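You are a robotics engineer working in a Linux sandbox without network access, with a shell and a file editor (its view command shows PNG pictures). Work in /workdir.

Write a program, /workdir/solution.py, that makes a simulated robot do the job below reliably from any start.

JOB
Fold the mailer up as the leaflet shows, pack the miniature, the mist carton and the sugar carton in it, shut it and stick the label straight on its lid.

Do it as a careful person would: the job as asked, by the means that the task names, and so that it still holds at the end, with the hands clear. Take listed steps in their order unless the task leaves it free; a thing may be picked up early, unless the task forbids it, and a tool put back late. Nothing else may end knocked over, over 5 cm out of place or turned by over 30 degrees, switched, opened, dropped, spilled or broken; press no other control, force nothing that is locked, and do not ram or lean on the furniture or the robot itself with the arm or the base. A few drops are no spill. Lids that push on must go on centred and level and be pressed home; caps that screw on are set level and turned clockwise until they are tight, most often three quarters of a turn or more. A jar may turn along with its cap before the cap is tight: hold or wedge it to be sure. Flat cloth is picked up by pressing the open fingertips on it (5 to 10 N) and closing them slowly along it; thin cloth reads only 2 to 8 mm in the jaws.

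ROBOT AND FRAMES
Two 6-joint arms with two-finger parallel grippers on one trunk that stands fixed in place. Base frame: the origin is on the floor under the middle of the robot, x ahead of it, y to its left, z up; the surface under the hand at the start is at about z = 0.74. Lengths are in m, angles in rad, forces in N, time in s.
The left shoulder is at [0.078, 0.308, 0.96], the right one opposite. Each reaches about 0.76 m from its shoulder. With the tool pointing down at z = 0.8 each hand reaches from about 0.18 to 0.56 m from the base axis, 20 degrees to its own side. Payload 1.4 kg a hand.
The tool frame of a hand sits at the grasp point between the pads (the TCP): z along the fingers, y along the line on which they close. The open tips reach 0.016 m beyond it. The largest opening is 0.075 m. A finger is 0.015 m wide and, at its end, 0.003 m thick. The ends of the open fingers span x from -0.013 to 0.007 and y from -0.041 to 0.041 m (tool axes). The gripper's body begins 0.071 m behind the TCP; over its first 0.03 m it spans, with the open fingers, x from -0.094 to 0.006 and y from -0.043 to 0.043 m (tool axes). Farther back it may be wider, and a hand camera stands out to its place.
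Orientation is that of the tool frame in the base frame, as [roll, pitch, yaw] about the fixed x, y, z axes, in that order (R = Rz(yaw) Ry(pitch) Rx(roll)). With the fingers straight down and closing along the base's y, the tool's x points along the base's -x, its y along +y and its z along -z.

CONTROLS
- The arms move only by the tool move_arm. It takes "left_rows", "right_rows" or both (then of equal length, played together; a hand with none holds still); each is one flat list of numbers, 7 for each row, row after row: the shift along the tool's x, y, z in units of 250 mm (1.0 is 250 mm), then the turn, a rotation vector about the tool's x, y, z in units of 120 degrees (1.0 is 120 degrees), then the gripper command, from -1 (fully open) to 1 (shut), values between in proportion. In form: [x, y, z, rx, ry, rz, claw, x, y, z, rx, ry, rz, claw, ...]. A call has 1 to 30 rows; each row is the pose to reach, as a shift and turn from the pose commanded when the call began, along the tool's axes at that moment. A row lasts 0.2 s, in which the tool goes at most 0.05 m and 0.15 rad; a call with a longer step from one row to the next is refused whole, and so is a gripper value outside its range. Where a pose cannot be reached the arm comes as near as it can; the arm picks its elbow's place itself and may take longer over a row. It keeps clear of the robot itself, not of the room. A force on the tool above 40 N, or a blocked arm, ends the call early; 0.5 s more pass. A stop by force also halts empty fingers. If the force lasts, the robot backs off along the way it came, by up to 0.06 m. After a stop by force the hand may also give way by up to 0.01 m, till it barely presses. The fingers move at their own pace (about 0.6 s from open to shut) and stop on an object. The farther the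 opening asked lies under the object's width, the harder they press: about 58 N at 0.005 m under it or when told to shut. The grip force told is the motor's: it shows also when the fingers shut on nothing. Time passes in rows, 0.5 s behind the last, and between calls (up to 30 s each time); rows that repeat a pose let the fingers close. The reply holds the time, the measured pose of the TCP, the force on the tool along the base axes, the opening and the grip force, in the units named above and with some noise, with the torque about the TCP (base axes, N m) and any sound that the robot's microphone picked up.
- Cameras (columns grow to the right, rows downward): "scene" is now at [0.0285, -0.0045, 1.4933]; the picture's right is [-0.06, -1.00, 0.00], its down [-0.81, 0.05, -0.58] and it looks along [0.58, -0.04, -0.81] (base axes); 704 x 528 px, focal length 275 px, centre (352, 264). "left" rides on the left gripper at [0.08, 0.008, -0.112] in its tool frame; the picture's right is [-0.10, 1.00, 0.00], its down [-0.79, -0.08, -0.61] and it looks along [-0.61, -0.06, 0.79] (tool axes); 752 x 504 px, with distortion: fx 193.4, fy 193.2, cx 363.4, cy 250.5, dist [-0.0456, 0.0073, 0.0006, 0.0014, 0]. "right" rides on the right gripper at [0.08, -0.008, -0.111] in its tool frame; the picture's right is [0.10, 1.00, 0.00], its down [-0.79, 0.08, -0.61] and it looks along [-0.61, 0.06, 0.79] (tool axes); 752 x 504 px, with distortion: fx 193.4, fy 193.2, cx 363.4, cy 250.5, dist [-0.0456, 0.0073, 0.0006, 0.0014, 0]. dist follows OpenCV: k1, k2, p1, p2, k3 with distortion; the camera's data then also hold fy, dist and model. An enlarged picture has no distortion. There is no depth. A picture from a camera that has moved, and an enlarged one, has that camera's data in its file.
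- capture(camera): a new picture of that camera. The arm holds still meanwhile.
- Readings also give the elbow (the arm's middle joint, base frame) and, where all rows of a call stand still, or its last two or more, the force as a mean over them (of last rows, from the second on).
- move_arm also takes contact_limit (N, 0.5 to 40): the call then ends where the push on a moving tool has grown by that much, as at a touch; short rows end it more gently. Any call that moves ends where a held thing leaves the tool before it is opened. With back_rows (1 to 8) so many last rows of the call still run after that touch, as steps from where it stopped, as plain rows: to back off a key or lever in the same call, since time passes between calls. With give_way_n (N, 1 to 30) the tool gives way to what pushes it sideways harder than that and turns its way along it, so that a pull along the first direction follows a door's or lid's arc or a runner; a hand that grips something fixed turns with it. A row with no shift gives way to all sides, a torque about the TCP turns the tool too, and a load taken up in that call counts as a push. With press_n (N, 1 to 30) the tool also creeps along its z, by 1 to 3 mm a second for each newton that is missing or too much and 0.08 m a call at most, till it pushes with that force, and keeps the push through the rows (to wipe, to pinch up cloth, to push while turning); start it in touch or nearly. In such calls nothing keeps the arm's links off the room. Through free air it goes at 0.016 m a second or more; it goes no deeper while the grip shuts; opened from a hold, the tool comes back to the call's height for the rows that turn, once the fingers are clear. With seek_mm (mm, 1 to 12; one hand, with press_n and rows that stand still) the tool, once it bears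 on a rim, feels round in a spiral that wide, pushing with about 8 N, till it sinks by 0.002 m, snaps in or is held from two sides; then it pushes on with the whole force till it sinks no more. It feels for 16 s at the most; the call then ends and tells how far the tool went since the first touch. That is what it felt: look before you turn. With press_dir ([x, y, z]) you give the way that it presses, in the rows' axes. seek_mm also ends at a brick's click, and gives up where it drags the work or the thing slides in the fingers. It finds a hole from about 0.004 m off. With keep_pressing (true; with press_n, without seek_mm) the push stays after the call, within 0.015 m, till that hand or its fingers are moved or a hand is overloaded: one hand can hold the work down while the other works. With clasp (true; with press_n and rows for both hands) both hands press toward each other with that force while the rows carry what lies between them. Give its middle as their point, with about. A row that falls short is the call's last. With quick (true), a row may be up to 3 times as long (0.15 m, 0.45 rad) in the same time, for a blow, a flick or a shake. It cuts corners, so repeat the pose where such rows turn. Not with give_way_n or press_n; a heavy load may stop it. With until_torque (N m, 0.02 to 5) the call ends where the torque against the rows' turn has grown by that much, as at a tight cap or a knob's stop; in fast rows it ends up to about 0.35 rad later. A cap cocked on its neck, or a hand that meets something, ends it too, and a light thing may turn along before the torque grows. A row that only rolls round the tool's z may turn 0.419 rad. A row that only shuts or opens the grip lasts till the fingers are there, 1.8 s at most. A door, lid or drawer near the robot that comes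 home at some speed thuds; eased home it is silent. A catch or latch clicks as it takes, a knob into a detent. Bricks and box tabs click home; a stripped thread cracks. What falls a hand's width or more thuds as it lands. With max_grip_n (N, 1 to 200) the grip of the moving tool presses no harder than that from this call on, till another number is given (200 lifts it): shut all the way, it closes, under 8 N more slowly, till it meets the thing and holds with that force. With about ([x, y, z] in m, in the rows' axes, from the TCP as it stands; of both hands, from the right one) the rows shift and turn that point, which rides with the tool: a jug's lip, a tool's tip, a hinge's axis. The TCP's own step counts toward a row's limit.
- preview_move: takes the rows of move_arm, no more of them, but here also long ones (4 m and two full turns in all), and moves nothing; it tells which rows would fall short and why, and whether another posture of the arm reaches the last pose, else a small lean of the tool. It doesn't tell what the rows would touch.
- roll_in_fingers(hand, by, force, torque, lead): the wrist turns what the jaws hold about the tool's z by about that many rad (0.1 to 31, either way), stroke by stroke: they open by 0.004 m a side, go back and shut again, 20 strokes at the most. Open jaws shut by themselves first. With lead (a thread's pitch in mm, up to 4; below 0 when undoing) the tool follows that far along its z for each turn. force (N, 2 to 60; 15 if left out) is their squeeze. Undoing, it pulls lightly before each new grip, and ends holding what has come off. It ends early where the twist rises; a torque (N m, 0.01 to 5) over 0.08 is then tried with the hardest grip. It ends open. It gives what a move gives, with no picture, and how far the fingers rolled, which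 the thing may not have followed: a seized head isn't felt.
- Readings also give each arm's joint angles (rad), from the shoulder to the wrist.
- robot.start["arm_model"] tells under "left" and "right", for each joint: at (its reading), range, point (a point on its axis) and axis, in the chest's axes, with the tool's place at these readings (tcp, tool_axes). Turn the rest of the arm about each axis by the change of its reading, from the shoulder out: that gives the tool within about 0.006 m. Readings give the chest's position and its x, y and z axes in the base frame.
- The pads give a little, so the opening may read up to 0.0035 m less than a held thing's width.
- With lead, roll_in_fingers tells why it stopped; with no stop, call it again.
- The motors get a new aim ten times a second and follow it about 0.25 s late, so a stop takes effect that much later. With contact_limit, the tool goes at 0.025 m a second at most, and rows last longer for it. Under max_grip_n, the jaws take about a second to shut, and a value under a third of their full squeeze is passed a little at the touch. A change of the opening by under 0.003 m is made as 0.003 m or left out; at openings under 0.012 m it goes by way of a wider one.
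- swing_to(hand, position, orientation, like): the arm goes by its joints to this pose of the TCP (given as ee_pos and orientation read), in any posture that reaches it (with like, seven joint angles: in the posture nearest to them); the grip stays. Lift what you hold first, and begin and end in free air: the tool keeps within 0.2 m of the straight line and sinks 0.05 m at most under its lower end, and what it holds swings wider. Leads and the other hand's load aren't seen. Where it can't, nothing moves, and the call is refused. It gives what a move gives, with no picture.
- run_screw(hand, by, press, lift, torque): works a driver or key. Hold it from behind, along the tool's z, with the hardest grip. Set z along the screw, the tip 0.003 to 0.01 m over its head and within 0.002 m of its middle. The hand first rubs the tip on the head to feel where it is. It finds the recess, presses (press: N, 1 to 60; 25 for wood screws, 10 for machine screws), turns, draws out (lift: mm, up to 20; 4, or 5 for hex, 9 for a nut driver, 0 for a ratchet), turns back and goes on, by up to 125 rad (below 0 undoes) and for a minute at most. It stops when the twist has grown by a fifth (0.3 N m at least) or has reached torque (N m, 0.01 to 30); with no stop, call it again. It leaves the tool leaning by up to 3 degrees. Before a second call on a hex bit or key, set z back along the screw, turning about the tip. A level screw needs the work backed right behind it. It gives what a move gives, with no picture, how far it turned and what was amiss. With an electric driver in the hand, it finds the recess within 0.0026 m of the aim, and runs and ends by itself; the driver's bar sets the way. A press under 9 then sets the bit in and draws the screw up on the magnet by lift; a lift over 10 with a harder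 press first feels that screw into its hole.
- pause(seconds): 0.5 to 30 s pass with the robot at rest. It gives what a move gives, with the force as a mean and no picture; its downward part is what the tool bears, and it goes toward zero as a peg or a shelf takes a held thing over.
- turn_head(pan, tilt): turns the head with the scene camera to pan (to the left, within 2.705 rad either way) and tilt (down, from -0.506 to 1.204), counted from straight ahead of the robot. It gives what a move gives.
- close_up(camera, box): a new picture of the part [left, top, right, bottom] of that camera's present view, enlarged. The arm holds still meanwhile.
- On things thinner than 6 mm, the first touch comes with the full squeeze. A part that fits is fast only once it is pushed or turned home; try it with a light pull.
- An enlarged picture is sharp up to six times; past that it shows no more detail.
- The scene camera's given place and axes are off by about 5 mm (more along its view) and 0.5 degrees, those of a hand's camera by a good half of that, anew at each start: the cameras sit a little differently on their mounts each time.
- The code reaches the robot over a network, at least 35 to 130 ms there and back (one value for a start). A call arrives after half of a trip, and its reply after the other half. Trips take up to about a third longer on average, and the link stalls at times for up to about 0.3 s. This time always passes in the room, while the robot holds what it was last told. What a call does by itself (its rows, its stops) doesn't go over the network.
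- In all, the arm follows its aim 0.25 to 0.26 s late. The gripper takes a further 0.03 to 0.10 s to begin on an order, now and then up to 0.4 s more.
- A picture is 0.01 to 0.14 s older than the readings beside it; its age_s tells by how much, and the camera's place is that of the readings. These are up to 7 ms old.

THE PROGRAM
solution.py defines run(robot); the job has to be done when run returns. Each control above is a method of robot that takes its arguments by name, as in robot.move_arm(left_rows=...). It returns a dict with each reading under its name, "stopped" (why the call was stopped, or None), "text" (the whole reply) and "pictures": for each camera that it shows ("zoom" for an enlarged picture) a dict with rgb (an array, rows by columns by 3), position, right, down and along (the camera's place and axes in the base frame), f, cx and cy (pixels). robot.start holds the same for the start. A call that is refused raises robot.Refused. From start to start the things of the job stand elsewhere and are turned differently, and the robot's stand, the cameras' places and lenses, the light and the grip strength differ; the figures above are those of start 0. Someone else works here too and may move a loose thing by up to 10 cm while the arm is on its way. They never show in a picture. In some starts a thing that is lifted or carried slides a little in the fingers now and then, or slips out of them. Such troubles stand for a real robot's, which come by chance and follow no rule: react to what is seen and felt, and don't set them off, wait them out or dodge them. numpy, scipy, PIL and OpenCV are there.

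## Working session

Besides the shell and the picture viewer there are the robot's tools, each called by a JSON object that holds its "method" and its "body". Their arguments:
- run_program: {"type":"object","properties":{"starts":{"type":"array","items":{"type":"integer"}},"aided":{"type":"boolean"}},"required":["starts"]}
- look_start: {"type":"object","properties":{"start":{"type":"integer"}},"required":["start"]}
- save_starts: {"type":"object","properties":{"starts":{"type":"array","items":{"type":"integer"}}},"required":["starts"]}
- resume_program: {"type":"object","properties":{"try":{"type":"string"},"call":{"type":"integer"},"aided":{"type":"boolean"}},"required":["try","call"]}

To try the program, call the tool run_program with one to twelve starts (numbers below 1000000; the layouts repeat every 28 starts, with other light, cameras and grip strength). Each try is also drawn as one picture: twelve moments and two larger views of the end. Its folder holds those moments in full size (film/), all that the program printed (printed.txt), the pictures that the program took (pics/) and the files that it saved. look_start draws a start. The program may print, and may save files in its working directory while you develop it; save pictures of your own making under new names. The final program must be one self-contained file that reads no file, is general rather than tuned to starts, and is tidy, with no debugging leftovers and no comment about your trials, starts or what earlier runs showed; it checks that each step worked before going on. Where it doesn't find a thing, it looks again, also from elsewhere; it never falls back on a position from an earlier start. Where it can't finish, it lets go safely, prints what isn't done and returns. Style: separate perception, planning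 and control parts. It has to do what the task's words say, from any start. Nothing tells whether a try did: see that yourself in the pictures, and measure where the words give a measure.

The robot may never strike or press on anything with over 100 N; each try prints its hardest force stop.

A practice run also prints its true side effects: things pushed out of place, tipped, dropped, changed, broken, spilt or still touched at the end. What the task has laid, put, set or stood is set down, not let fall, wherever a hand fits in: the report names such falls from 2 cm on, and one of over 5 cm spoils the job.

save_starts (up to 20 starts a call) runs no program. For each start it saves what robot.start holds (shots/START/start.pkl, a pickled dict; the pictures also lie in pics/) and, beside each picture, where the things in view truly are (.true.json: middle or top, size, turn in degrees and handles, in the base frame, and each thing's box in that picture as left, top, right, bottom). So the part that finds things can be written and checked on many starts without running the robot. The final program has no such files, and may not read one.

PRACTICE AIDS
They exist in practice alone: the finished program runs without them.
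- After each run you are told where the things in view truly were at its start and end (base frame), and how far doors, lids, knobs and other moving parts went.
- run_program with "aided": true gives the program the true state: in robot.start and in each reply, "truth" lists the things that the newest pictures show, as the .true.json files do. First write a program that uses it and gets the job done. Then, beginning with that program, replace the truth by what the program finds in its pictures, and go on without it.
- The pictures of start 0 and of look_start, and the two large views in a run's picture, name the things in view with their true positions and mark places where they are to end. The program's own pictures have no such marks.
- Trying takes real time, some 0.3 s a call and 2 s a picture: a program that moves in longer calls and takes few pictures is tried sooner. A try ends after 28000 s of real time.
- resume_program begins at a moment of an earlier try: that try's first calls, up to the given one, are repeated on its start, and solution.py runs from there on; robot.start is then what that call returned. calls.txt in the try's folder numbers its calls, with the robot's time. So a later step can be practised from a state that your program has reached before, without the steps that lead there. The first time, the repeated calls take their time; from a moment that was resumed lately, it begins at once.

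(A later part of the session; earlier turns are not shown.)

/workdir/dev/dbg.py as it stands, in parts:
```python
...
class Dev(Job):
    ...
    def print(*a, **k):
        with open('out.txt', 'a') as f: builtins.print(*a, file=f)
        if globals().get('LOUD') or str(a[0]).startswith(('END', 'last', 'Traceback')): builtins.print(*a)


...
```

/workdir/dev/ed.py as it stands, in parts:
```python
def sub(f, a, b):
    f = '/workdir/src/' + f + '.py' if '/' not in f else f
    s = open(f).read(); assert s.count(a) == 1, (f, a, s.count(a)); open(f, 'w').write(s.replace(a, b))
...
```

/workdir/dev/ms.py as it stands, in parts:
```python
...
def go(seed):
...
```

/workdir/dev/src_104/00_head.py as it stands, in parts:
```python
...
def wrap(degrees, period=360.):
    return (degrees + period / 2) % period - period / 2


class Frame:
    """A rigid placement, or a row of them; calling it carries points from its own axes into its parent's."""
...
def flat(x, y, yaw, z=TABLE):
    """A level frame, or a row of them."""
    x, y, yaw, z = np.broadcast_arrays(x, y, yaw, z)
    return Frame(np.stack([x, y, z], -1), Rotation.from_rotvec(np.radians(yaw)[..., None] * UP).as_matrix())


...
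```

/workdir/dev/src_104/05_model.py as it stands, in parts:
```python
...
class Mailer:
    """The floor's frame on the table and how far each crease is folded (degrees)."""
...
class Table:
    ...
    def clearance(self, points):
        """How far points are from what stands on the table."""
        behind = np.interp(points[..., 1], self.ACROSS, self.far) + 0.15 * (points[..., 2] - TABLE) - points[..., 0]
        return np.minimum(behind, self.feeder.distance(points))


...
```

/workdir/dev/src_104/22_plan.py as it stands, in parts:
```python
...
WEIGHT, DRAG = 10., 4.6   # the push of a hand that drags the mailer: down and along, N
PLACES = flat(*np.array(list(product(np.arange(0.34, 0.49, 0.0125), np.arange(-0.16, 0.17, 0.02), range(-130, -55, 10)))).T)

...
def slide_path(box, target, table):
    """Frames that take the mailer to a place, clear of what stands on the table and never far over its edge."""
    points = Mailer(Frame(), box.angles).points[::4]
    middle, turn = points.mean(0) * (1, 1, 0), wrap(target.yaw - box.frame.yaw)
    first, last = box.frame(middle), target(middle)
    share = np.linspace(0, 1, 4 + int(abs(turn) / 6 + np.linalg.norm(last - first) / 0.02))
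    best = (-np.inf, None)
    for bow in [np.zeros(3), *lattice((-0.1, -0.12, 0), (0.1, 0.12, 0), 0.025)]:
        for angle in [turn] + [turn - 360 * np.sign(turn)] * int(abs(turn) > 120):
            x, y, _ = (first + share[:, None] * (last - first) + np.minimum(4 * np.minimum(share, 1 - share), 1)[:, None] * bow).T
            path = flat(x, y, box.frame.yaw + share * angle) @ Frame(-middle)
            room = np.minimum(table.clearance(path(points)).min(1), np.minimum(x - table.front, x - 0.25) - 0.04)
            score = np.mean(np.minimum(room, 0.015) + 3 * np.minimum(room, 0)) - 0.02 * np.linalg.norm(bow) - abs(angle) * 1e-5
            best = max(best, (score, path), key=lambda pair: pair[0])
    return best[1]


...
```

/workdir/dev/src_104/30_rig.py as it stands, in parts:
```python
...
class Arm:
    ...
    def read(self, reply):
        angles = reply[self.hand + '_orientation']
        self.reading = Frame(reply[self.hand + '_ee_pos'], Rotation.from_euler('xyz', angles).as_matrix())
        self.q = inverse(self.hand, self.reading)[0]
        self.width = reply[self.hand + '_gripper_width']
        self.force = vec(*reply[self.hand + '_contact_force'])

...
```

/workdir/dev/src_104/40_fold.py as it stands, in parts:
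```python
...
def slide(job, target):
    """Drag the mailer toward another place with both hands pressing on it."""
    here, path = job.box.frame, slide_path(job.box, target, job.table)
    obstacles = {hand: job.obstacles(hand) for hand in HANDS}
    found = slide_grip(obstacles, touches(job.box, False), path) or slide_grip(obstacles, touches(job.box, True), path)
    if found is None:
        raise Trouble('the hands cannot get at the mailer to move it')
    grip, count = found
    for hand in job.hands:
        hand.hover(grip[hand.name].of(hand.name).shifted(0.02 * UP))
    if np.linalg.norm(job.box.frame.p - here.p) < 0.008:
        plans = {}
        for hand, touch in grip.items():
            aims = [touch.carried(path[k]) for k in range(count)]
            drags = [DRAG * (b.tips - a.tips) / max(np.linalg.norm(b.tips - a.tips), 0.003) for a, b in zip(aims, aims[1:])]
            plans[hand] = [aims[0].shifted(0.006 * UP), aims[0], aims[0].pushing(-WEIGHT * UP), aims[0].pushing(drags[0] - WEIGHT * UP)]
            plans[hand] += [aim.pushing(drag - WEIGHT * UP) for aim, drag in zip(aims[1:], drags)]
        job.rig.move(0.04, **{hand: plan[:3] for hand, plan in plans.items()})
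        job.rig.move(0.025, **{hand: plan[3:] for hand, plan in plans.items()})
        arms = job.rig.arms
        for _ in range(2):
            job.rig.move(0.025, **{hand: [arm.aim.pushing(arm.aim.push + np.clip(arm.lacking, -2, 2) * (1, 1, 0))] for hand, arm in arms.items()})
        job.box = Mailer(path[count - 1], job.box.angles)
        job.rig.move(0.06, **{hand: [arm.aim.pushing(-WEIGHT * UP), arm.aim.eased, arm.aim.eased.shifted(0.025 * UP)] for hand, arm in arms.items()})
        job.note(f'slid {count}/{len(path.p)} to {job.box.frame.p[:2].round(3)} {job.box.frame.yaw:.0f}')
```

```bash
cd /workdir && cat dev/ed.py && python3 - <<'E'
exec(open('/workdir/dev/ed.py').read())
sub('22_plan','''    points = Mailer(Frame(), box.angles).points[::4]
    middle, turn = points.mean(0) * (1, 1, 0), wrap(target.yaw - box.frame.yaw)
''','''    shape = Mailer(Frame(), box.angles)
    points = np.vstack([shape.corners, shape.points[::4]])
    middle, turn = shape.points.mean(0) * (1, 1, 0), wrap(target.yaw - box.frame.yaw)
''')
sub('22_plan','''            room = np.minimum(table.clearance(path(points)).min(1), np.minimum(x - table.front, x - 0.25) - 0.04)
            score = np.mean(np.minimum(room, 0.015) + 3 * np.minimum(room, 0)) - 0.02 * np.linalg.norm(bow) - abs(angle) * 1e-5
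            best = max(best, (score, path), key=lambda pair: pair[0])
    return best[1]
''','''            clear = table.clearance(path(points)).min(1)
            room = np.minimum(clear, np.minimum(x - table.front, x - 0.25) - 0.04)
            score = np.mean(0.4 * np.minimum(clear, 0.045) + np.minimum(room, 0.015) + 3 * np.minimum(room, 0))
            best = max(best, (score - 0.02 * np.linalg.norm(bow) - abs(angle) * 1e-5, path), key=lambda pair: pair[0])
    return best[1]


def sure_part(box, path, table):
    """As much of a path as the mailer may be dragged unseen; it strays by up to a tenth of the way."""
    points = path(Mailer(Frame(), box.angles).points)
    way = np.linalg.norm(points - points[0], axis=-1).max(1)
    return path[:np.argmin(np.r_[(way < 0.1) | (table.clearance(points).min(1) > 0.1 * way), False])]
''')
sub('40_fold','''    here, path = job.box.frame, slide_path(job.box, target, job.table)
''','''    here, path = job.box.frame, sure_part(job.box, slide_path(job.box, target, job.table), job.table)
''')
E
(timeout 560 python3 dev/ms.py 401 480 2 > /tmp/ms0.txt 2>&1 & timeout 560 python3 dev/ms.py 400 440 2 > /tmp/ms1.txt 2>&1; wait); cat /tmp/ms0.txt /tmp/ms1.txt > /tmp/ms_new.txt; cat > /tmp/cmp.py <<'E'
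import re
for a,b in zip(open('/tmp/ms_old.txt'),open('/tmp/ms_new.txt')):
    a,b=(re.sub(r' cpu\d+','',x.strip()) for x in (a,b))
    ra,rb=(int(x.split('rub')[1].split()[0]) for x in (a,b))
    if a.split('rub')[0]!=b.split('rub')[0] or min(ra,rb)<12: print(a,' | ',b.split(' ',1)[1])
E
python3 /tmp/cmp.py
```

```text
def sub(f, a, b):
    f = '/workdir/src/' + f + '.py' if '/' not in f else f
    s = open(f).read(); assert s.count(a) == 1, (f, a, s.count(a)); open(f, 'w').write(s.replace(a, b))
def between(f, a, b, new):
    f = '/workdir/src/' + f + '.py' if '/' not in f else f
    s = open(f).read(); i = s.index(a); k = s.index(b, i) if b else len(s); open(f, 'w').write(s[:i] + new + s[k:])
401 ok y-71 s1 a1 d0 c0.0 rub 10 23  |  ok y-71 s1 a1 d0 c0.0 rub 9 23
415 ok y-121 s1 a1 d0 c0.4 rub 19 19  |  ok y-121 s1 a2 d0 c0.4 rub 19 19
419 ok y-80 s1 a1 d0 c1.1 rub 10 10  |  ok y-80 s1 a1 d0 c1.1 rub 10 10
429 ok y-73 s1 a2 d0 c0.0 rub 3 9  |  ok y-73 s1 a2 d0 c0.0 rub -3 9
433 ok y-150 s2 a0 d0 c0.1 rub -14 -14  |  ok y-150 s2 a0 d0 c0.1 rub -14 -14
435 ok y-119 s1 a1 d0 c0.8 rub -7 17  |  ok y-119 s1 a1 d0 c1.2 rub 23 33
447 ok y27 s2 a0 d0 c0.0 rub 1 33  |  ok y27 s2 a0 d0 c0.0 rub 25 58
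453 ok y62 s3 a0 d0 c1.4 rub 9 18  |  ok y62 s3 a1 d0 c1.3 rub 15 42
459 ok y-61 s1 a2 d0 c0.1 rub 1 12  |  ok y-61 s1 a2 d0 c0.1 rub -17 12
467 ok y-61 s1 a0 d0 c0.0 rub -3 11  |  ok y-61 s1 a0 d0 c0.0 rub 21 21
475 ok y93 s2 a1 d0 c0.5 rub -25 7  |  ok y93 s2 a1 d0 c0.3 rub 8 39
479 ok y-163 s1 a0 d0 c0.0 rub 4 13  |  ok y-163 s1 a0 d0 c0.0 rub 3 30
400 ok y-115 s1 a3 d0 c0.0 rub 3 19  |  ok y-115 s1 a3 d0 c0.0 rub 6 19
404 ok y-120 s1 a0 d0 c0.0 rub 15 26  |  ok y-120 s1 a1 d0 c0.0 rub 15 26
412 ok y-79 s0 a0 d0 c-0.0 rub 99 99  |  ok y-79 s0 a1 d0 c-0.0 rub 99 99
414 ok y-82 s2 a1 d0 c-0.0 rub 0 0  |  ok y-82 s2 a1 d0 c-0.0 rub 0 0
422 ok y57 s2 a1 d0 c0.0 rub 7 29  |  ok y57 s2 a1 d0 c0.0 rub 4 35
426 ok y136 s2 a1 d0 c-0.0 rub -2 3  |  ok y136 s2 a2 d0 c0.0 rub 3 3
432 ok y-88 s1 a2 d0 c0.4 rub 10 17  |  ok y-88 s1 a2 d0 c0.4 rub 6 19
434 ok y-94 s2 a1 d1 c0.0 rub 13 22 pushed  |  ok y-94 s2 a1 d1 c0.0 rub 10 22 pushed
```

```bash
cd /workdir && python3 - <<'E'
exec(open('/workdir/dev/ed.py').read())
sub('22_plan','''    best = (-np.inf, None)
    for bow in''','''    wanted = min(STRAY * (np.linalg.norm(last - first) + abs(turn) / 230), 0.045)
    best = (-np.inf, None)
    for bow in''')
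sub('22_plan','0.4 * np.minimum(clear, 0.045)','0.4 * np.minimum(clear, wanted)')
sub('22_plan','''    """As much of a path as the mailer may be dragged unseen; it strays by up to a tenth of the way."""
    points = path(Mailer(Frame(), box.angles).points)
    way = np.linalg.norm(points - points[0], axis=-1).max(1)
    return path[:np.argmin(np.r_[(way < 0.1) | (table.clearance(points).min(1) > 0.1 * way), False])]
''','''    """As much of a path as the mailer may be dragged unseen without straying into something."""
    points = path(Mailer(Frame(), box.angles).points)
    way = np.cumsum(np.r_[0, np.linalg.norm(np.diff(points, axis=0), axis=-1).max(1)])
    return path[:np.argmin(np.r_[(way < 0.1) | (table.clearance(points).min(1) > STRAY * way), False])]
''')
sub('22_plan','''PLACES = flat(''','''STRAY = 0.1               # how far a dragged mailer may get off its path, as a share of the way
PLACES = flat(''')
E
(timeout 560 python3 dev/ms.py 401 480 2 > /tmp/ms0.txt 2>&1 & timeout 560 python3 dev/ms.py 400 440 2 > /tmp/ms1.txt 2>&1; wait); cat /tmp/ms0.txt /tmp/ms1.txt > /tmp/ms_new.txt; python3 /tmp/cmp.py; python3 /tmp/t20c.py | awk 'NR<=5 || NR%3==0' | head -20
```

```text
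401 ok y-71 s1 a1 d0 c0.0 rub 10 23  |  ok y-71 s1 a1 d0 c0.0 rub 10 23
419 ok y-80 s1 a1 d0 c1.1 rub 10 10  |  ok y-80 s1 a1 d0 c1.1 rub 10 10
429 ok y-73 s1 a2 d0 c0.0 rub 3 9  |  ok y-73 s1 a2 d0 c0.0 rub 3 9
433 ok y-150 s2 a0 d0 c0.1 rub -14 -14  |  ok y-150 s2 a0 d0 c0.1 rub -14 -14
435 ok y-119 s1 a1 d0 c0.8 rub -7 17  |  ok y-119 s1 a1 d0 c1.2 rub 23 33
447 ok y27 s2 a0 d0 c0.0 rub 1 33  |  ok y27 s2 a0 d0 c0.0 rub 25 58
453 ok y62 s3 a0 d0 c1.4 rub 9 18  |  ok y62 s3 a1 d0 c1.3 rub 15 42
459 ok y-61 s1 a2 d0 c0.1 rub 1 12  |  ok y-61 s1 a2 d0 c0.0 rub 10 12
467 ok y-61 s1 a0 d0 c0.0 rub -3 11  |  ok y-61 s1 a0 d0 c0.0 rub 21 21
475 ok y93 s2 a1 d0 c0.5 rub -25 7  |  ok y93 s2 a1 d0 c0.3 rub 8 39
479 ok y-163 s1 a0 d0 c0.0 rub 4 13  |  ok y-163 s1 a0 d0 c0.0 rub 19 30
400 ok y-115 s1 a3 d0 c0.0 rub 3 19  |  ok y-115 s1 a3 d0 c0.0 rub 6 19
414 ok y-82 s2 a1 d0 c-0.0 rub 0 0  |  ok y-82 s2 a1 d0 c-0.0 rub 0 0
422 ok y57 s2 a1 d0 c0.0 rub 7 29  |  ok y57 s2 a1 d0 c0.1 rub 9 35
426 ok y136 s2 a1 d0 c-0.0 rub -2 3  |  ok y136 s2 a2 d0 c0.0 rub 3 3
432 ok y-88 s1 a2 d0 c0.4 rub 10 17  |  ok y-88 s1 a2 d0 c0.4 rub 10 17
front 0.27000000000000013
9 [ 0.503 -0.193  0.74 ] 142 0.016 0.053
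187 [ 0.459 -0.133  0.74 ] -152 0.02 -0.007
219 [ 0.456 -0.07   0.74 ] -118 0.036 0.033
246 [ 0.406 -0.094  0.74 ] -92 0.035 0.043
   [ 0.503 -0.193  0.74 ] 142 53.0 76.0
   [ 0.482 -0.183  0.74 ] 154 55.0 61.0
   [ 0.461 -0.176  0.74 ] 167 43.0 48.0
   [ 0.443 -0.166  0.74 ] 180 42.0 44.0
   [ 0.43  -0.153  0.74 ] -168 62.0 63.0
   [ 0.418 -0.143  0.74 ] -155 55.0 55.0
   [ 0.407 -0.135  0.74 ] -143 48.0 48.0
   [ 0.398 -0.129  0.74 ] -130 62.0 72.0
   [ 0.395 -0.119  0.74 ] -117 102.0 111.0
   [ 0.399 -0.106  0.74 ] -105 84.0 118.0
   [ 0.406 -0.094  0.74 ] -92 43.0 43.0
   [ 0.443 -0.136  0.74 ] -148 9.0 14.0
   [ 0.396 -0.144  0.74 ] -138 66.0 67.0
   [ 0.382 -0.138  0.74 ] -127 85.0 95.0
   [ 0.372 -0.131  0.74 ] -117 127.0 136.0
```

```bash
cd /workdir && cat > /tmp/v433.py <<'E'
import sys; S=int(sys.argv[1]); sys.argv=['x','0','0']
exec(open('/workdir/dev/ms.py').read())
def slide_grip(o,t,path,real=slide_grip):
    pts=Mailer(Frame(),J.box.angles).points; c=J.table.clearance(path(pts))
    print([ (round(1000*c[k].min()),path[k](pts)[c[k].argmin()][:2].round(2).tolist()) for k in range(len(c))],path.p[0].round(3),round(path[0].yaw),path.p[-1].round(3),round(path[-1].yaw),file=sys.stderr)
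    return real(o,t,path)
go(S); print(J.table.front,np.interp([-.1,0,.05,.1,.2,.4],J.table.ACROSS,J.table.far).round(2),J.label.p)
E
python3 /tmp/v433.py 433; python3 /tmp/v433.py 414
```

```text
433 ok y-150 s2 a0 d0 c0.1 cpu3 rub -14 -14
0.22951182133196765 [0.85 0.85 0.76 0.61 0.61 0.61] [ 0.4733 -0.3448  0.815 ]
414 ok y-82 s2 a1 d0 c-0.0 cpu3 rub 0 0
0.27000000000000013 [0.89 0.68 0.63 0.63 0.63 0.64] [ 0.4204 -0.4255  0.815 ][(17, [0.59, 0.1]), (22, [0.59, 0.11]), (31, [0.58, 0.13]), (41, [0.57, 0.14]), (52, [0.56, 0.16]), (63, [0.55, 0.17]), (75, [0.53, 0.18]), (88, [0.52, 0.19]), (99, [0.47, -0.19]), (96, [0.56, 0.08]), (62, [0.58, 0.09]), (34, [0.58, 0.1]), (39, [0.57, 0.11]), (46, [0.56, 0.12]), (44, [0.57, 0.11])] [0.374 0.016 0.74 ] -150 [ 0.378 -0.     0.74 ] -90
[(-14, [0.63, 0.1]), (58, [0.55, 0.1]), (63, [0.55, 0.1]), (58, [0.55, 0.11]), (44, [0.57, 0.11])] [0.372 0.007 0.74 ] -84 [ 0.378 -0.     0.74 ] -90
[(0, [0.45, -0.34]), (13, [0.43, -0.34]), (21, [0.42, -0.33]), (26, [0.42, -0.33]), (31, [0.42, -0.32]), (32, [0.43, -0.32]), (29, [0.44, -0.31])] [ 0.376 -0.118  0.74 ] -82 [ 0.403 -0.08   0.74 ] -90
[(34, [0.59, 0.02]), (34, [0.59, 0.02]), (34, [0.44, -0.31]), (29, [0.44, -0.31])] [ 0.397 -0.073  0.74 ] -94 [ 0.403 -0.08   0.74 ] -90
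```

```bash
cd /workdir && grep -v preview runs/102_start343/calls.txt | awk 'NR>=262 && NR<=302 {printf "%s:%s %s %s | ", NR,$1,$2,$4}'; echo; grep -n -A32 "STEP 1\b" runs/098_start325/out.txt | cut -c1-170 | head -50; cat dev/dbg.py
```

```text
262:465 528.8 move_arm | 263:467 529.9 move_arm | 264:469 530.7 move_arm | 265:471 531.6 move_arm | 266:473 532.4 move_arm | 267:475 533.3 move_arm | 268:477 534.1 move_arm | 269:479 535.0 move_arm | 270:481 535.8 move_arm | 271:483 536.7 move_arm | 272:485 537.5 move_arm | 273:487 538.4 move_arm | 274:489 539.2 move_arm | 275:491 540.1 move_arm | 276:492 546.7 pause | 277:494 548.9 move_arm | 278:496 550.0 move_arm | 279:498 554.9 move_arm | 280:500 557.7 move_arm | 281:502 564.5 move_arm | 282:503 564.5 close_up | 283:505 569.3 move_arm | 284:506 569.4 close_up | 285:508 572.1 move_arm | 286:510 578.8 move_arm | 287:512 580.0 move_arm | 288:514 581.3 move_arm | 289:516 588.0 move_arm | 290:517 596.5 pause | 291:519 601.2 move_arm | 292:521 604.9 move_arm | 293:523 607.4 move_arm | 294:525 611.3 move_arm | 295:526 611.4 close_up | 296:528 617.2 move_arm | 297:529 617.3 close_up | 298:531 618.7 move_arm | 299:533 621.6 move_arm | 300:534 621.7 close_up | 301:535 622.0 close_up | 302:537 626.6 move_arm | 


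import pickle, time, traceback
np.set_printoptions(precision=4, suppress=True, linewidth=170)
TRUE_NAME = {'front wall': 'front', 'back wall': 'back', 'lid': 'lid', 'tuck flap': 'flap'}
for _s, _w in (('L', 'left'), ('R', 'right')):
    TRUE_NAME.update({f'{_w} front ear': 'front ear' + _s, f'{_w} back ear': 'back ear' + _s, f'{_w} outer wall': 'outer' + _s, f'{_w} wall top': 'top' + _s,
                      f'{_w} inner wall': 'inner' + _s, f'{_w} lid wing': 'wing' + _s})
SHORT = {n: {'front': 'F', 'back': 'B', 'lid': 'Lid', 'flap': 'Fl'}.get(n) or ''.join(w[0] for w in n[:-1].split()) + n[-1] for n in PANELS}


class Spy:
    """Counts calls and keeps the truth."""
    def __init__(self, robot):
        self.r = robot; self.start = robot.start; self.Refused = robot.Refused; self.n = 0; self.truth = {}
    def __getattr__(self, name):
        def call(**kw):
            rep = getattr(self.r, name)(**kw); self.n += 1
            if rep.get('stopped'): print(f'#{self.n} STOP', rep['stopped'][:110])
            heard = rep.get('text', '').partition('heard')[2].split('\n')[0]
            if heard and not globals().get('Fake'): print(f'#{self.n} heard{heard[:60]}')
            if rep.get('truth'): self.truth = {t['name'].replace('mailer ', ''): t for t in rep['truth']}
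            return rep
        return call


def freeze(o):
    if isinstance(o, dict): return {k: freeze(v) for k, v in o.items()}
    if isinstance(o, (list, tuple)): return type(o)(freeze(v) for v in o)
    if type(o).__name__ in ('Frame', 'Aim', 'Arm', 'ArmModel', 'Mailer', 'Block', 'Table', 'Cargo'): return {'__c': type(o).__name__, **freeze(o.__dict__)}
    return o
def thaw(o):
    if isinstance(o, dict):
        d = {k: thaw(v) for k, v in o.items() if k != '__c'}
        if '__c' in o: x = object.__new__(globals()[o['__c']]); x.__dict__.update(d); return Mailer(x.frame, x.angles) if o['__c'] == 'Mailer' else x
        return d
    if isinstance(o, (list, tuple)): return type(o)(thaw(v) for v in o)
    return o
def pack_view(v):
    return dict(png=cv2.imencode('.png', v.rgb)[1].tobytes(), position=v.frame.p, right=v.frame.R[:, 0], down=v.frame.R[:, 1], along=v.frame.R[:, 2], f=v.f[0], fy=v.f[1], cx=v.centre[0], cy=v.centre[1], dist=v.dist)


class Dev(Job):
    """Takes the mailer from the truth, and logs."""
    first, last, tries, verbose, C, step = 0, 99, 1, True, None, -1
    def __init__(s, robot):
        spy = Spy(robot); s.log = []; s.shown = {}; s.sticky = {}
        st = min(map(pickle.loads, STATES), key=lambda st: abs(st['reply']['t'] - robot.start['t']) + 100 * np.abs(vec(*st['reply']['left_ee_pos']) - robot.start['left_ee_pos']).sum()) if 'STATES' in globals() else None
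        if st: spy.n, spy.start = st['n'], st['reply']
        Job.__init__(s, spy)
        if st:
            s.rig.__dict__.update(thaw(st['rig'])); s.__dict__.update(thaw(st['job'])); s.hands = [Hand(s, h) for h in HANDS]; s.first = s.step; s.rig.look()
        s.L, s.R = s.hands
    def keep(s):
        st = dict(n=s.rig.robot.n, reply={k: v for k, v in s.rig.reply.items() if k not in ('pictures', 'truth')},
                  rig=freeze({k: v for k, v in s.rig.__dict__.items() if k not in ('robot', 'reply', 'overview')}),
                  job=freeze({k: v for k, v in s.__dict__.items() if k not in ('rig', 'hands', 'L', 'R', 'log', 'demands', 'first', 'last', 'tries', 'verbose')}))
        pickle.dump(st, open(f'state{s.rig.robot.n}.pkl', 'wb'))
    def true_box(s):
        T = s.rig.robot.truth; m = T.get('mailer')
        if m is None: return None, 0, 0
        F = flat(*m['centre'][:2], m['yaw'])
        if s.C is None: s.C = s.box.frame @ F.inverse()
        s.sticky.update({TRUE_NAME[k]: t['now'] for k, t in T.items() if 'now' in t})
        return Mailer(s.C @ F, s.sticky), m['tilt'], m['centre'][2] - 0.7415
    def shot(s, tag, v=None, prior=None):
        v = v or s.look(s.box.frame(mm(0, 50, 40)), 0.46); box, tilt, z = s.true_box()
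        s.log.append(dict(n=s.rig.robot.n, tag=tag, step=s.step, view=pack_view(v), tint=s.tint, true=freeze(box), tilt=tilt, prior=freeze(prior or s.box), seen=freeze(s.box), arms=freeze(s.rig.arms), T=s.rig.robot.truth, cartons=freeze(s.cartons), C=freeze(s.C)))
        return box, tilt, z
    def tell(s, box, tilt, z):
        if box is None: return 'no truth'
        d = s.box.frame.inverse() @ box.frame; out = ''
        for n, a in box.angles.items():
            if abs(a - s.shown.get(n, 0)) > 2.5: out += f'{SHORT[n]}={a:.0f} '; s.shown[n] = a
        if np.abs(d.p).max() > 0.0025 or abs(d.yaw) > 1.5 or tilt > 1: out += f'|{d.p[0] * 1000:.0f},{d.p[1] * 1000:.0f},{d.yaw:.0f}' + (f' t{tilt}' if tilt > 1 else '')
        return out
    def now(s, hand):
        a = hand.arm; r = lambda v: ','.join(f'{x:.0f}' for x in v); B = s.box.frame.R.T; m = vec(SIDE[hand.name] * -1, 1, 1)
        return f"{hand.name[0].upper()}(e {r(-m * (B @ a.lag) * 1000)} L {r(m * (B @ a.load))} w{a.width * 1000:.0f})"
    def note(s, tag, *hands):
        if tag is None: return
        if getattr(s, 'traced', ''): print('   lag/extra', s.traced); s.traced = ''
        if not hands: print(f'#{s.rig.robot.n}', tag)
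        elif s.verbose: print(f' {s.rig.robot.n + 1}', tag, *(s.now(h) for h in hands), s.tell(*s.shot(tag)))
    def evidence(s, size):
        if size > 0.5: print(f' {s.rig.robot.n} SEARCH')
        s.ev = Job.evidence(s, size); return s.ev
    def observe(s, doubts=(), **expected):
        prior = s.box.folded(**expected); view = Job.observe(s, doubts, **expected); mis = s.ev.mismatch(s.box); del s.ev
        box, tilt, z = s.shot('observe', view, prior); t = s.tell(box, tilt, z) if box else ''; d = prior.frame.inverse() @ s.box.frame
        fresh = [TRUE_NAME[k] for k, v in s.rig.robot.truth.items() if 'now' in v]
        seen = ' '.join(f'{SHORT[n]}~{a:.0f}' for n, a in s.box.angles.items() if n in doubts or (box and n in fresh and abs(a - box.angles[n]) > 10) or (not box and abs(a - prior.angles[n]) > 8))
        moved = f'moved {d.p[0] * 1000:.0f},{d.p[1] * 1000:.0f},{d.yaw:.0f}' if np.abs(d.p).max() > 0.005 or abs(d.yaw) > 3 else ''
        if t or seen or moved or mis > 0.06: print(f' {s.rig.robot.n} obs', *filter(None, (t, seen, moved, f'MIS {mis:.2f}' * int(mis > 0.06))))
        return view
    def begin(s, k):
        s.step = k
        if k > s.last: raise Trouble('enough')
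        s.keep(); print(f'== {k} {STEPS[k].name} state{s.rig.robot.n} t={s.rig.reply["t"]:.0f}')
    def trace(s, hand, extra, way): s.traced = getattr(s, 'traced', '') + f' {hand.arm.lag @ way * 1000:.0f}/{extra:.1f}'
    def main(s, body=None):
        try:
            if s.box is None: s.survey()
            (body or s.work)()
        except Trouble as e: print('END:', e)
        except Exception: print(traceback.format_exc())
        s.keep(); print('last state', s.rig.robot.n, 't', s.rig.reply['t'])
        for i in range(0, len(s.log), 50): pickle.dump(s.log[i:i + 50], open(f'log{i:04d}.pkl', 'wb'))


def WHY(o, *aims):
    for a in aims:
        q, room = o.model.solve(a.frame); body = np.vstack([*o.model.parts(q, a.width)[1:], a.frame(o.cargo)])
        print('   why', a.tips, 'q', q.round(2), 'room %.2f things %.3f table %.3f other %.3f z %.3f plat %.3f' % (room, o.things.query(body)[0].min(), o.table.clearance(body).min(), o.other_arm.query(body)[0].min(), body[:, 2].min() - TABLE, body_room(o.model, forward(o.model.hand, q), a.width)))


if 'sys' not in globals():
    import builtins
    def print(*a, **k):
        with open('out.txt', 'a') as f: builtins.print(*a, file=f)
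        if globals().get('LOUD') or str(a[0]).startswith(('END', 'last', 'Traceback')): builtins.print(*a)


def _park(self, park=Hand.park):
    if self.job.verbose and self.job.step >= 0 and np.linalg.norm(self.arm.aim.tips - self.job.box.frame.p) < 0.3:
        t = self.job.tell(*self.job.shot('park'))
        if t: print(f' {self.rig.robot.n} park', t)
    park(self)
Hand.park = _park


def _load(self):
    bent = (inverse(self.hand, self.command.frame)[0] - self.q) / FRICTION
    return np.linalg.lstsq(levers(self.hand, self.q) / (STIFFNESS * FRICTION)[:, None], bent, rcond=None)[0]
Arm.load = property(_load)
ArmModel.shyness = 0.
```

```bash
cd /workdir && grep -v preview runs/102_start343/calls.txt | awk 'NR>=205 && NR<=250 {printf "%s %s %s | ", $1,$2,substr($4,1,5)}'; echo;  head -5 runs/102_start343/calls.txt; grep -n -A22 "== 1 " runs/098_start325/out.txt | cut -c1-190; ls runs/102_start343/pics | grep zoom.png | sort -n | head -30 | tr '\n' ' '; grep -n "close_up" runs/102_start343/calls.txt | head -24 | tr '\n' ' '; grep -n "def fingertip" -A6 src/20_poses.py; grep -n "def pose" -A12 src/20_poses.py;  grep -n "class Panel\|class Swing\|FRONT_WALL" -A3 src/20_poses.py
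```

```text
358 396.0 close | 360 401.1 move_ | 361 401.2 close | 363 404.5 move_ | 365 410.1 move_ | 367 410.9 move_ | 369 411.8 move_ | 371 412.6 move_ | 373 414.1 move_ | 375 415.2 move_ | 377 416.2 move_ | 379 417.3 move_ | 381 418.3 move_ | 383 419.4 move_ | 385 420.4 move_ | 387 421.5 move_ | 389 422.5 move_ | 391 423.6 move_ | 392 430.2 pause | 394 433.1 move_ | 396 434.2 move_ | 398 439.1 move_ | 400 442.0 move_ | 402 446.6 move_ | 403 446.7 close | 405 452.2 move_ | 406 452.3 close | 408 454.9 move_ | 410 461.6 move_ | 412 462.5 move_ | 414 463.7 move_ | 416 465.0 move_ | 418 471.7 move_ | 419 480.3 pause | 421 485.1 move_ | 423 489.1 move_ | 425 491.4 move_ | 427 495.1 move_ | 428 495.1 close | 430 502.8 move_ | 431 502.9 close | 433 506.1 move_ | 435 510.7 move_ | 437 511.5 move_ | 439 512.6 move_ | 441 513.8 move_ | 
1 0.1 s preview_move
2 2.7 s move_arm
3 3.8 s turn_head
4 3.9 s capture
5 4.5 s close_up
24:== 1 the front wall state247 t=257
25-#263 slid 6/6 to [ 0.403 -0.1  ] -90
26- 264 park |-0,-5,1
27- 267 park |-0,-5,1
28- 270 obs moved 1,-5,1
29-#281 felt 0.9
30- 286 edge L(e -3,-1,1 L -7,-0,-3 w40) 
31-   lag/extra  1/0.7 1/1.5 2/2.4 -6/1.4
32- 295 lifted L(e -5,-1,4 L -7,0,1 w40) feL=40 
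33- 298 ear set L(e -1,-1,-0 L 0,1,2 w40) feL=16 
34-#304 felt 0.2
35- 309 under L(e 0,-0,-1 L -2,0,-1 w31) 
36- 314 33 L(e -0,1,3 L 2,1,4 w2) F=30 feL=36 oL=-4 
37- 318 wall set L(e 1,-1,-1 L 1,-0,1 w30) F=14 feL=18 oL=0 
38- 331 behind L(e -3,6,5 L -1,4,-0 w30) F=18 
39-   lag/extra  -4/0.9 -3/1.6 -5/1.3 -3/1.0 -2/0.7 1/0.8 -1/0.7 1/1.4 4/3.7 -6/0.7 2/2.3 8/6.9 4/9.1
40- 358 over L(e -1,-0,4 L -2,9,-14 w30) F=146 feL=-26 feR=-25 |-3,5,-3
41- 364 park F=86 feL=-8 feR=-13 |-4,5,-3
42- 369 park |-4,5,-3
43- 372 obs F~85 feL~-8
44-== 2 the left front ear state372 t=387
45- 388 162 L(e 3,5,-0 L -1,-0,1 w2) feL=153 |-2,3,-2
46- 392 park feL=90 |-2,3,-2
005_zoom.png 006_zoom.png 007_zoom.png 008_zoom.png 009_zoom.png 076_zoom.png 077_zoom.png 078_zoom.png 079_zoom.png 116_zoom.png 119_zoom.png 137_zoom.png 141_zoom.png 215_zoom.png 218_zoom.png 301_zoom.png 302_zoom.png 303_zoom.png 304_zoom.png 305_zoom.png 310_zoom.png 311_zoom.png 313_zoom.png 349_zoom.png 352_zoom.png 372_zoom.png 376_zoom.png 379_zoom.png 395_zoom.png 398_zoom.png 5:5 4.5 s close_up 6:6 4.6 s close_up 7:7 4.9 s close_up 8:8 5.0 s close_up 9:9 5.2 s close_up 65:65 79.1 s close_up 66:66 79.2 s close_up 67:67 79.3 s close_up 68:68 83.3 s close_up 100:100 116.0 s close_up 103:103 121.9 s close_up 118:118 144.7 s close_up 121:121 150.4 s close_up 189:189 210.4 s close_up 192:192 215.2 s close_up 270:270 281.4 s close_up 271:271 281.6 s close_up 272:272 282.6 s close_up 273:273 282.9 s close_up 274:274 283.7 s close_up 279:279 293.1 s close_up 280:280 295.0 s close_up 281:281 296.9 s close_up 315:315 329.6 s close_up 194:def fingertip(place, lean=(0, 0), camera=90):
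195-    """The shut fingertips on flat card."""
196-    return pose((*place, 3), lean, camera)
197-
198-
199-def round_carton(size, lean, width, up=0.):
200-    """The jaws across a carton, in its frame."""
56:def pose(at, lean=(0, 0), camera=90, width=0., push=(0, 0, 0), finger=None):
57-    """Fingertips at a place, pointing down with a lean (inward, backward).
58-
59-    camera: where the hand's camera stands, from outward (0) over the front (90) to inward (180).
60-    finger: if given, the place is that of the fingertip which lies this way."""
61-    z = unit([-np.tan(np.radians(lean[0])), np.tan(np.radians(lean[1])), -1])
62-    y = unit(np.cross(z, [cos(camera), -sin(camera), 0]))
63-    R = np.array([np.cross(y, z), y, z]).T
64-    aside = 0 if finger is None else np.sign(y @ finger) * (width / 2 + 1.5) / 1000
65-    return Aim(Frame(mm(*at) - R @ vec(0, aside, TIP), R), width / 1000, push)
66-
67-
68-def on(panel, point, **angles):
105:FRONT_WALL = Sweep((45, -46.5), -BACK, 66.5, 170, (25, 30), 0, 30)
106-
107-
108-def under_front_ear(x, z, width):
```

```bash
cd /workdir && sed -n 225,281p runs/102_start343/calls.txt | grep -v preview | awk '{printf "%s %s %s | ", $1,$2,substr($4,1,5)}'; echo; sed -n 76,105p src/20_poses.py; for f in runs/098_start*/out.txt runs/087_start*/out.txt; do sed -n '/== 1 /,/== 2 /p' $f | grep -B1 " over " | tail -2 | tr '\n' ' ' | sed 's/.*lag.extra//' | rev | cut -c1-125 | rev; echo; done
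```

```text
226 244.3 move_ | 228 247.3 move_ | 229 250.9 pause | 231 253.8 move_ | 233 260.6 move_ | 235 262.3 move_ | 237 263.1 move_ | 239 264.0 move_ | 241 264.8 move_ | 243 266.4 move_ | 245 267.4 move_ | 247 268.5 move_ | 249 269.7 move_ | 251 270.9 move_ | 253 272.0 move_ | 255 273.1 move_ | 257 274.1 move_ | 259 275.2 move_ | 261 276.2 move_ | 263 277.3 move_ | 265 278.2 move_ | 267 279.2 move_ | 269 281.3 move_ | 270 281.4 close | 271 281.6 close | 272 282.6 close | 273 282.9 close | 274 283.7 close | 276 288.5 move_ | 278 293.0 move_ | 279 293.1 close | 280 295.0 close | 281 296.9 close | 


class Sweep:
    """One open finger that takes a flat panel by its edge and swings it over its crease."""

    def __init__(self, crease, way, length, torque, lean, camera, width):
        self.crease, self.way, self.length, self.torque = vec(*crease, 1.5), way, length, torque
        self.lean, self.camera, self.width = lean, camera, width
        self.tilt = abs(vec(*lean, 0) @ way)

    def depth(self, angle):
        """How far the fingertip can overlap the edge at that angle without touching the table."""
        return min(12., (self.length * sin(angle) - 2.2 - 6 * sin(sum(self.lean) - self.tilt)) / cos(self.tilt))

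    def at(self, angle, overlap, squeeze=0., press=1., clear=0., up=0.):
        """The fingertip overlaps the edge, squeezes toward the crease (N) and pushes press times what the crease takes."""
        along, across = self.way * cos(angle) + UP * sin(angle), UP * cos(angle) - self.way * sin(angle)
        if angle + self.tilt < 90:
            shaft, face = self.way * sin(self.tilt) + UP * cos(self.tilt), self.way * cos(self.tilt) - UP * sin(self.tilt)
            lever, place = self.length, self.length * along - 1.5 * across - overlap * shaft + 1.5 * face
        else:
            lever, place = self.length - overlap, (self.length - overlap) * along - 3 * across
        push = press * self.torque / lever * across - squeeze * along
        return pose(self.crease + place + clear * self.way + up * UP, self.lean, self.camera, self.width, push, self.way)


FRONT_EAR_EDGE = Sweep((90, -76), OUT, 42, 50, (8, 0), 90, 40)
BACK_EAR_EDGE = Sweep((90, 76), OUT, 42, 50, (8, 0), 90, 40)
BACK_EAR = Sweep((90, 76), OUT, 42, 50, (28, 0), 90, 30)
FRONT_WALL = Sweep((45, -46.5), -BACK, 66.5, 170, (25, 30), 0, 30)























bash: rev: command not found
bash: rev: command not found
bash: rev: command not found
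bash: rev: command not found
bash: rev: command not found
bash: rev: command not found
bash: rev: command not found
bash: rev: command not found
bash: rev: command not found
bash: rev: command not found
bash: rev: command not found
bash: rev: command not found
bash: rev: command not found
bash: rev: command not found
bash: rev: command not found
bash: rev: command not found
bash: rev: command not found
bash: rev: command not found
bash: rev: command not found
bash: rev: command not found
bash: rev: command not found
bash: rev: command not found
bash: rev: command not found
bash: rev: command not found
bash: rev: command not found
bash: rev: command not found
bash: rev: command not found
bash: rev: command not found
bash: rev: command not found
bash: rev: command not found
bash: rev: command not found
bash: rev: command not found
bash: rev: command not found
bash: rev: command not found
bash: rev: command not found
bash: rev: command not found
bash: rev: command not found
bash: rev: command not found
bash: rev: command not found
bash: rev: command not found
bash: rev: command not found
bash: rev: command not found
bash: rev: command not found
bash: rev: command not found
bash: rev: command not found
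bash: rev: command not found
bash: rev: command not found
bash: rev: command not found
```

```bash
cd /workdir && python3 - <<'E'
import glob,re
for f in sorted(glob.glob('runs/098_start*/out.txt')+glob.glob('runs/087_start*/out.txt')):
    t=open(f).read(); t=t[t.find('== 1 '):t.find('== 2 ')].split('\n')
    k=[i for i,l in enumerate(t) if ' over ' in l][-1]
    print(f[14:17],' '.join(t[k-1].split()[-5:]),'||',re.sub(r' fe[LR]=-?\d+','',t[k].split('over')[1]),re.findall(r'F=\d+',t[k+1]))
E
```

```text
144 3/4.0 -4/2.3 -3/0.9 3/4.0 7/10.0 ||  L(e -0,-4,6 L -4,11,-15 w30) F=145 |-0,4,-2 ['F=85']
151 0/4.2 -6/1.0 3/3.2 8/9.0 3/10.0 ||  L(e 2,-1,3 L -3,10,-15 w30) F=149 |-1,3,-1 ['F=88']
154 3/5.4 -5/1.2 2/3.2 8/9.3 3/10.0 ||  L(e -1,1,4 L -2,10,-16 w30) F=148 |-3,3,-2 ['F=86']
156 -7/1.7 -3/1.1 1/2.5 7/7.7 3/9.1 ||  L(e -3,6,8 L -2,9,-14 w30) F=147 |-3,5,-3 ['F=84']
17/ 4/5.0 -6/1.8 3/3.9 8/8.8 4/10.0 ||  L(e -0,-0,4 L -2,10,-15 w30) F=147 |-2,3,-2 ['F=88']
173 2/3.1 2/5.9 -5/2.5 2/4.5 7/10.0 ||  L(e 0,-3,6 L -3,11,-15 w30) F=145 |-1,3,-2 ['F=85']
174 2/2.7 0/4.9 -5/1.8 1/3.7 7/10.0 ||  L(e -1,-0,8 L -4,11,-16 w30) F=145 |-2,1,-2 ['F=86']
177 2/2.6 1/5.1 -6/1.7 2/4.3 7/10.0 ||  L(e 1,-2,8 L -3,10,-15 w30) F=144 |-3,3,-2 ['F=86']
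186 3/3.2 1/5.8 -6/2.2 2/4.5 7/10.0 ||  L(e 0,-2,8 L -4,11,-17 w30) F=144 |-1,3,-2 ['F=86']
187 3/4.7 -5/1.5 3/3.6 8/9.1 4/10.0 ||  L(e -1,-1,5 L -3,11,-17 w30) F=147 |-0,3,-2 ['F=86']
33/ 2/4.1 -4/1.1 4/3.5 8/9.3 4/10.0 ||  L(e -3,-2,4 L -2,11,-16 w30) F=147 |-2,4,-1 ['F=86']
8/o 4/3.2 -4/2.6 -3/1.9 3/5.0 7/10.0 ||  L(e 2,-1,8 L -3,10,-18 w30) F=146 |-1,4,-2 ['F=87']
288 2/3.0 -4/2.4 -4/0.7 4/4.0 9/10.0 ||  L(e -1,-1,10 L -3,9,-16 w30) F=145 |-2,4,-2 ['F=86']
291 5/4.3 -5/1.4 3/3.4 7/8.1 3/10.0 ||  L(e -0,-1,3 L -2,9,-14 w30) F=147 |-2,3,-2 ['F=87']
297 3/4.7 -7/1.3 3/3.3 8/8.1 5/10.0 ||  L(e -1,-0,6 L -2,9,-14 w30) F=146 |-2,3,-2 ['F=85']
308 1/4.3 -5/1.4 3/3.7 7/9.2 4/10.0 ||  L(e 0,1,5 L -2,10,-16 w30) F=147 |-2,5,-3 ['F=86']
309 1/2.8 -3/1.9 -3/-0.2 3/3.2 7/10.0 ||  L(e -1,-1,8 L -3,10,-16 w30) F=144  ['F=86']
312 4/3.9 -3/2.8 -3/1.3 5/5.3 9/10.0 ||  L(e 0,-6,7 L -4,12,-16 w30) F=144 |-0,3,-2 ['F=85']
313 3/4.5 -3/1.6 3/3.5 8/8.7 5/10.0 ||  L(e -3,-2,5 L -2,11,-16 w30) F=147  ['F=87']
314 3/3.2 -1/3.7 -2/2.6 3/5.4 6/10.0 ||  L(e -2,-1,7 L -3,11,-18 w30) F=145 |-2,2,-2 ['F=86']
316 0/4.6 -6/1.7 2/3.9 8/9.5 3/10.0 ||  L(e -0,3,6 L -2,10,-16 w30) F=150 |-2,4,-2 ['F=85']
322 0/4.3 -6/-0.2 3/2.3 8/7.9 6/10.0 ||  L(e -3,1,8 L -2,11,-16 w30) F=144 |-2,4,-3 ['F=84']
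325 4/3.7 -6/0.7 2/2.3 8/6.9 4/9.1 ||  L(e -1,-0,4 L -2,9,-14 w30) F=146 |-3,5,-3 ['F=86']
326 1/4.9 -6/0.9 3/3.3 8/9.1 4/10.0 ||  L(e -1,0,5 L -2,11,-16 w30) F=147 |-0,3,-2 ['F=87']
```

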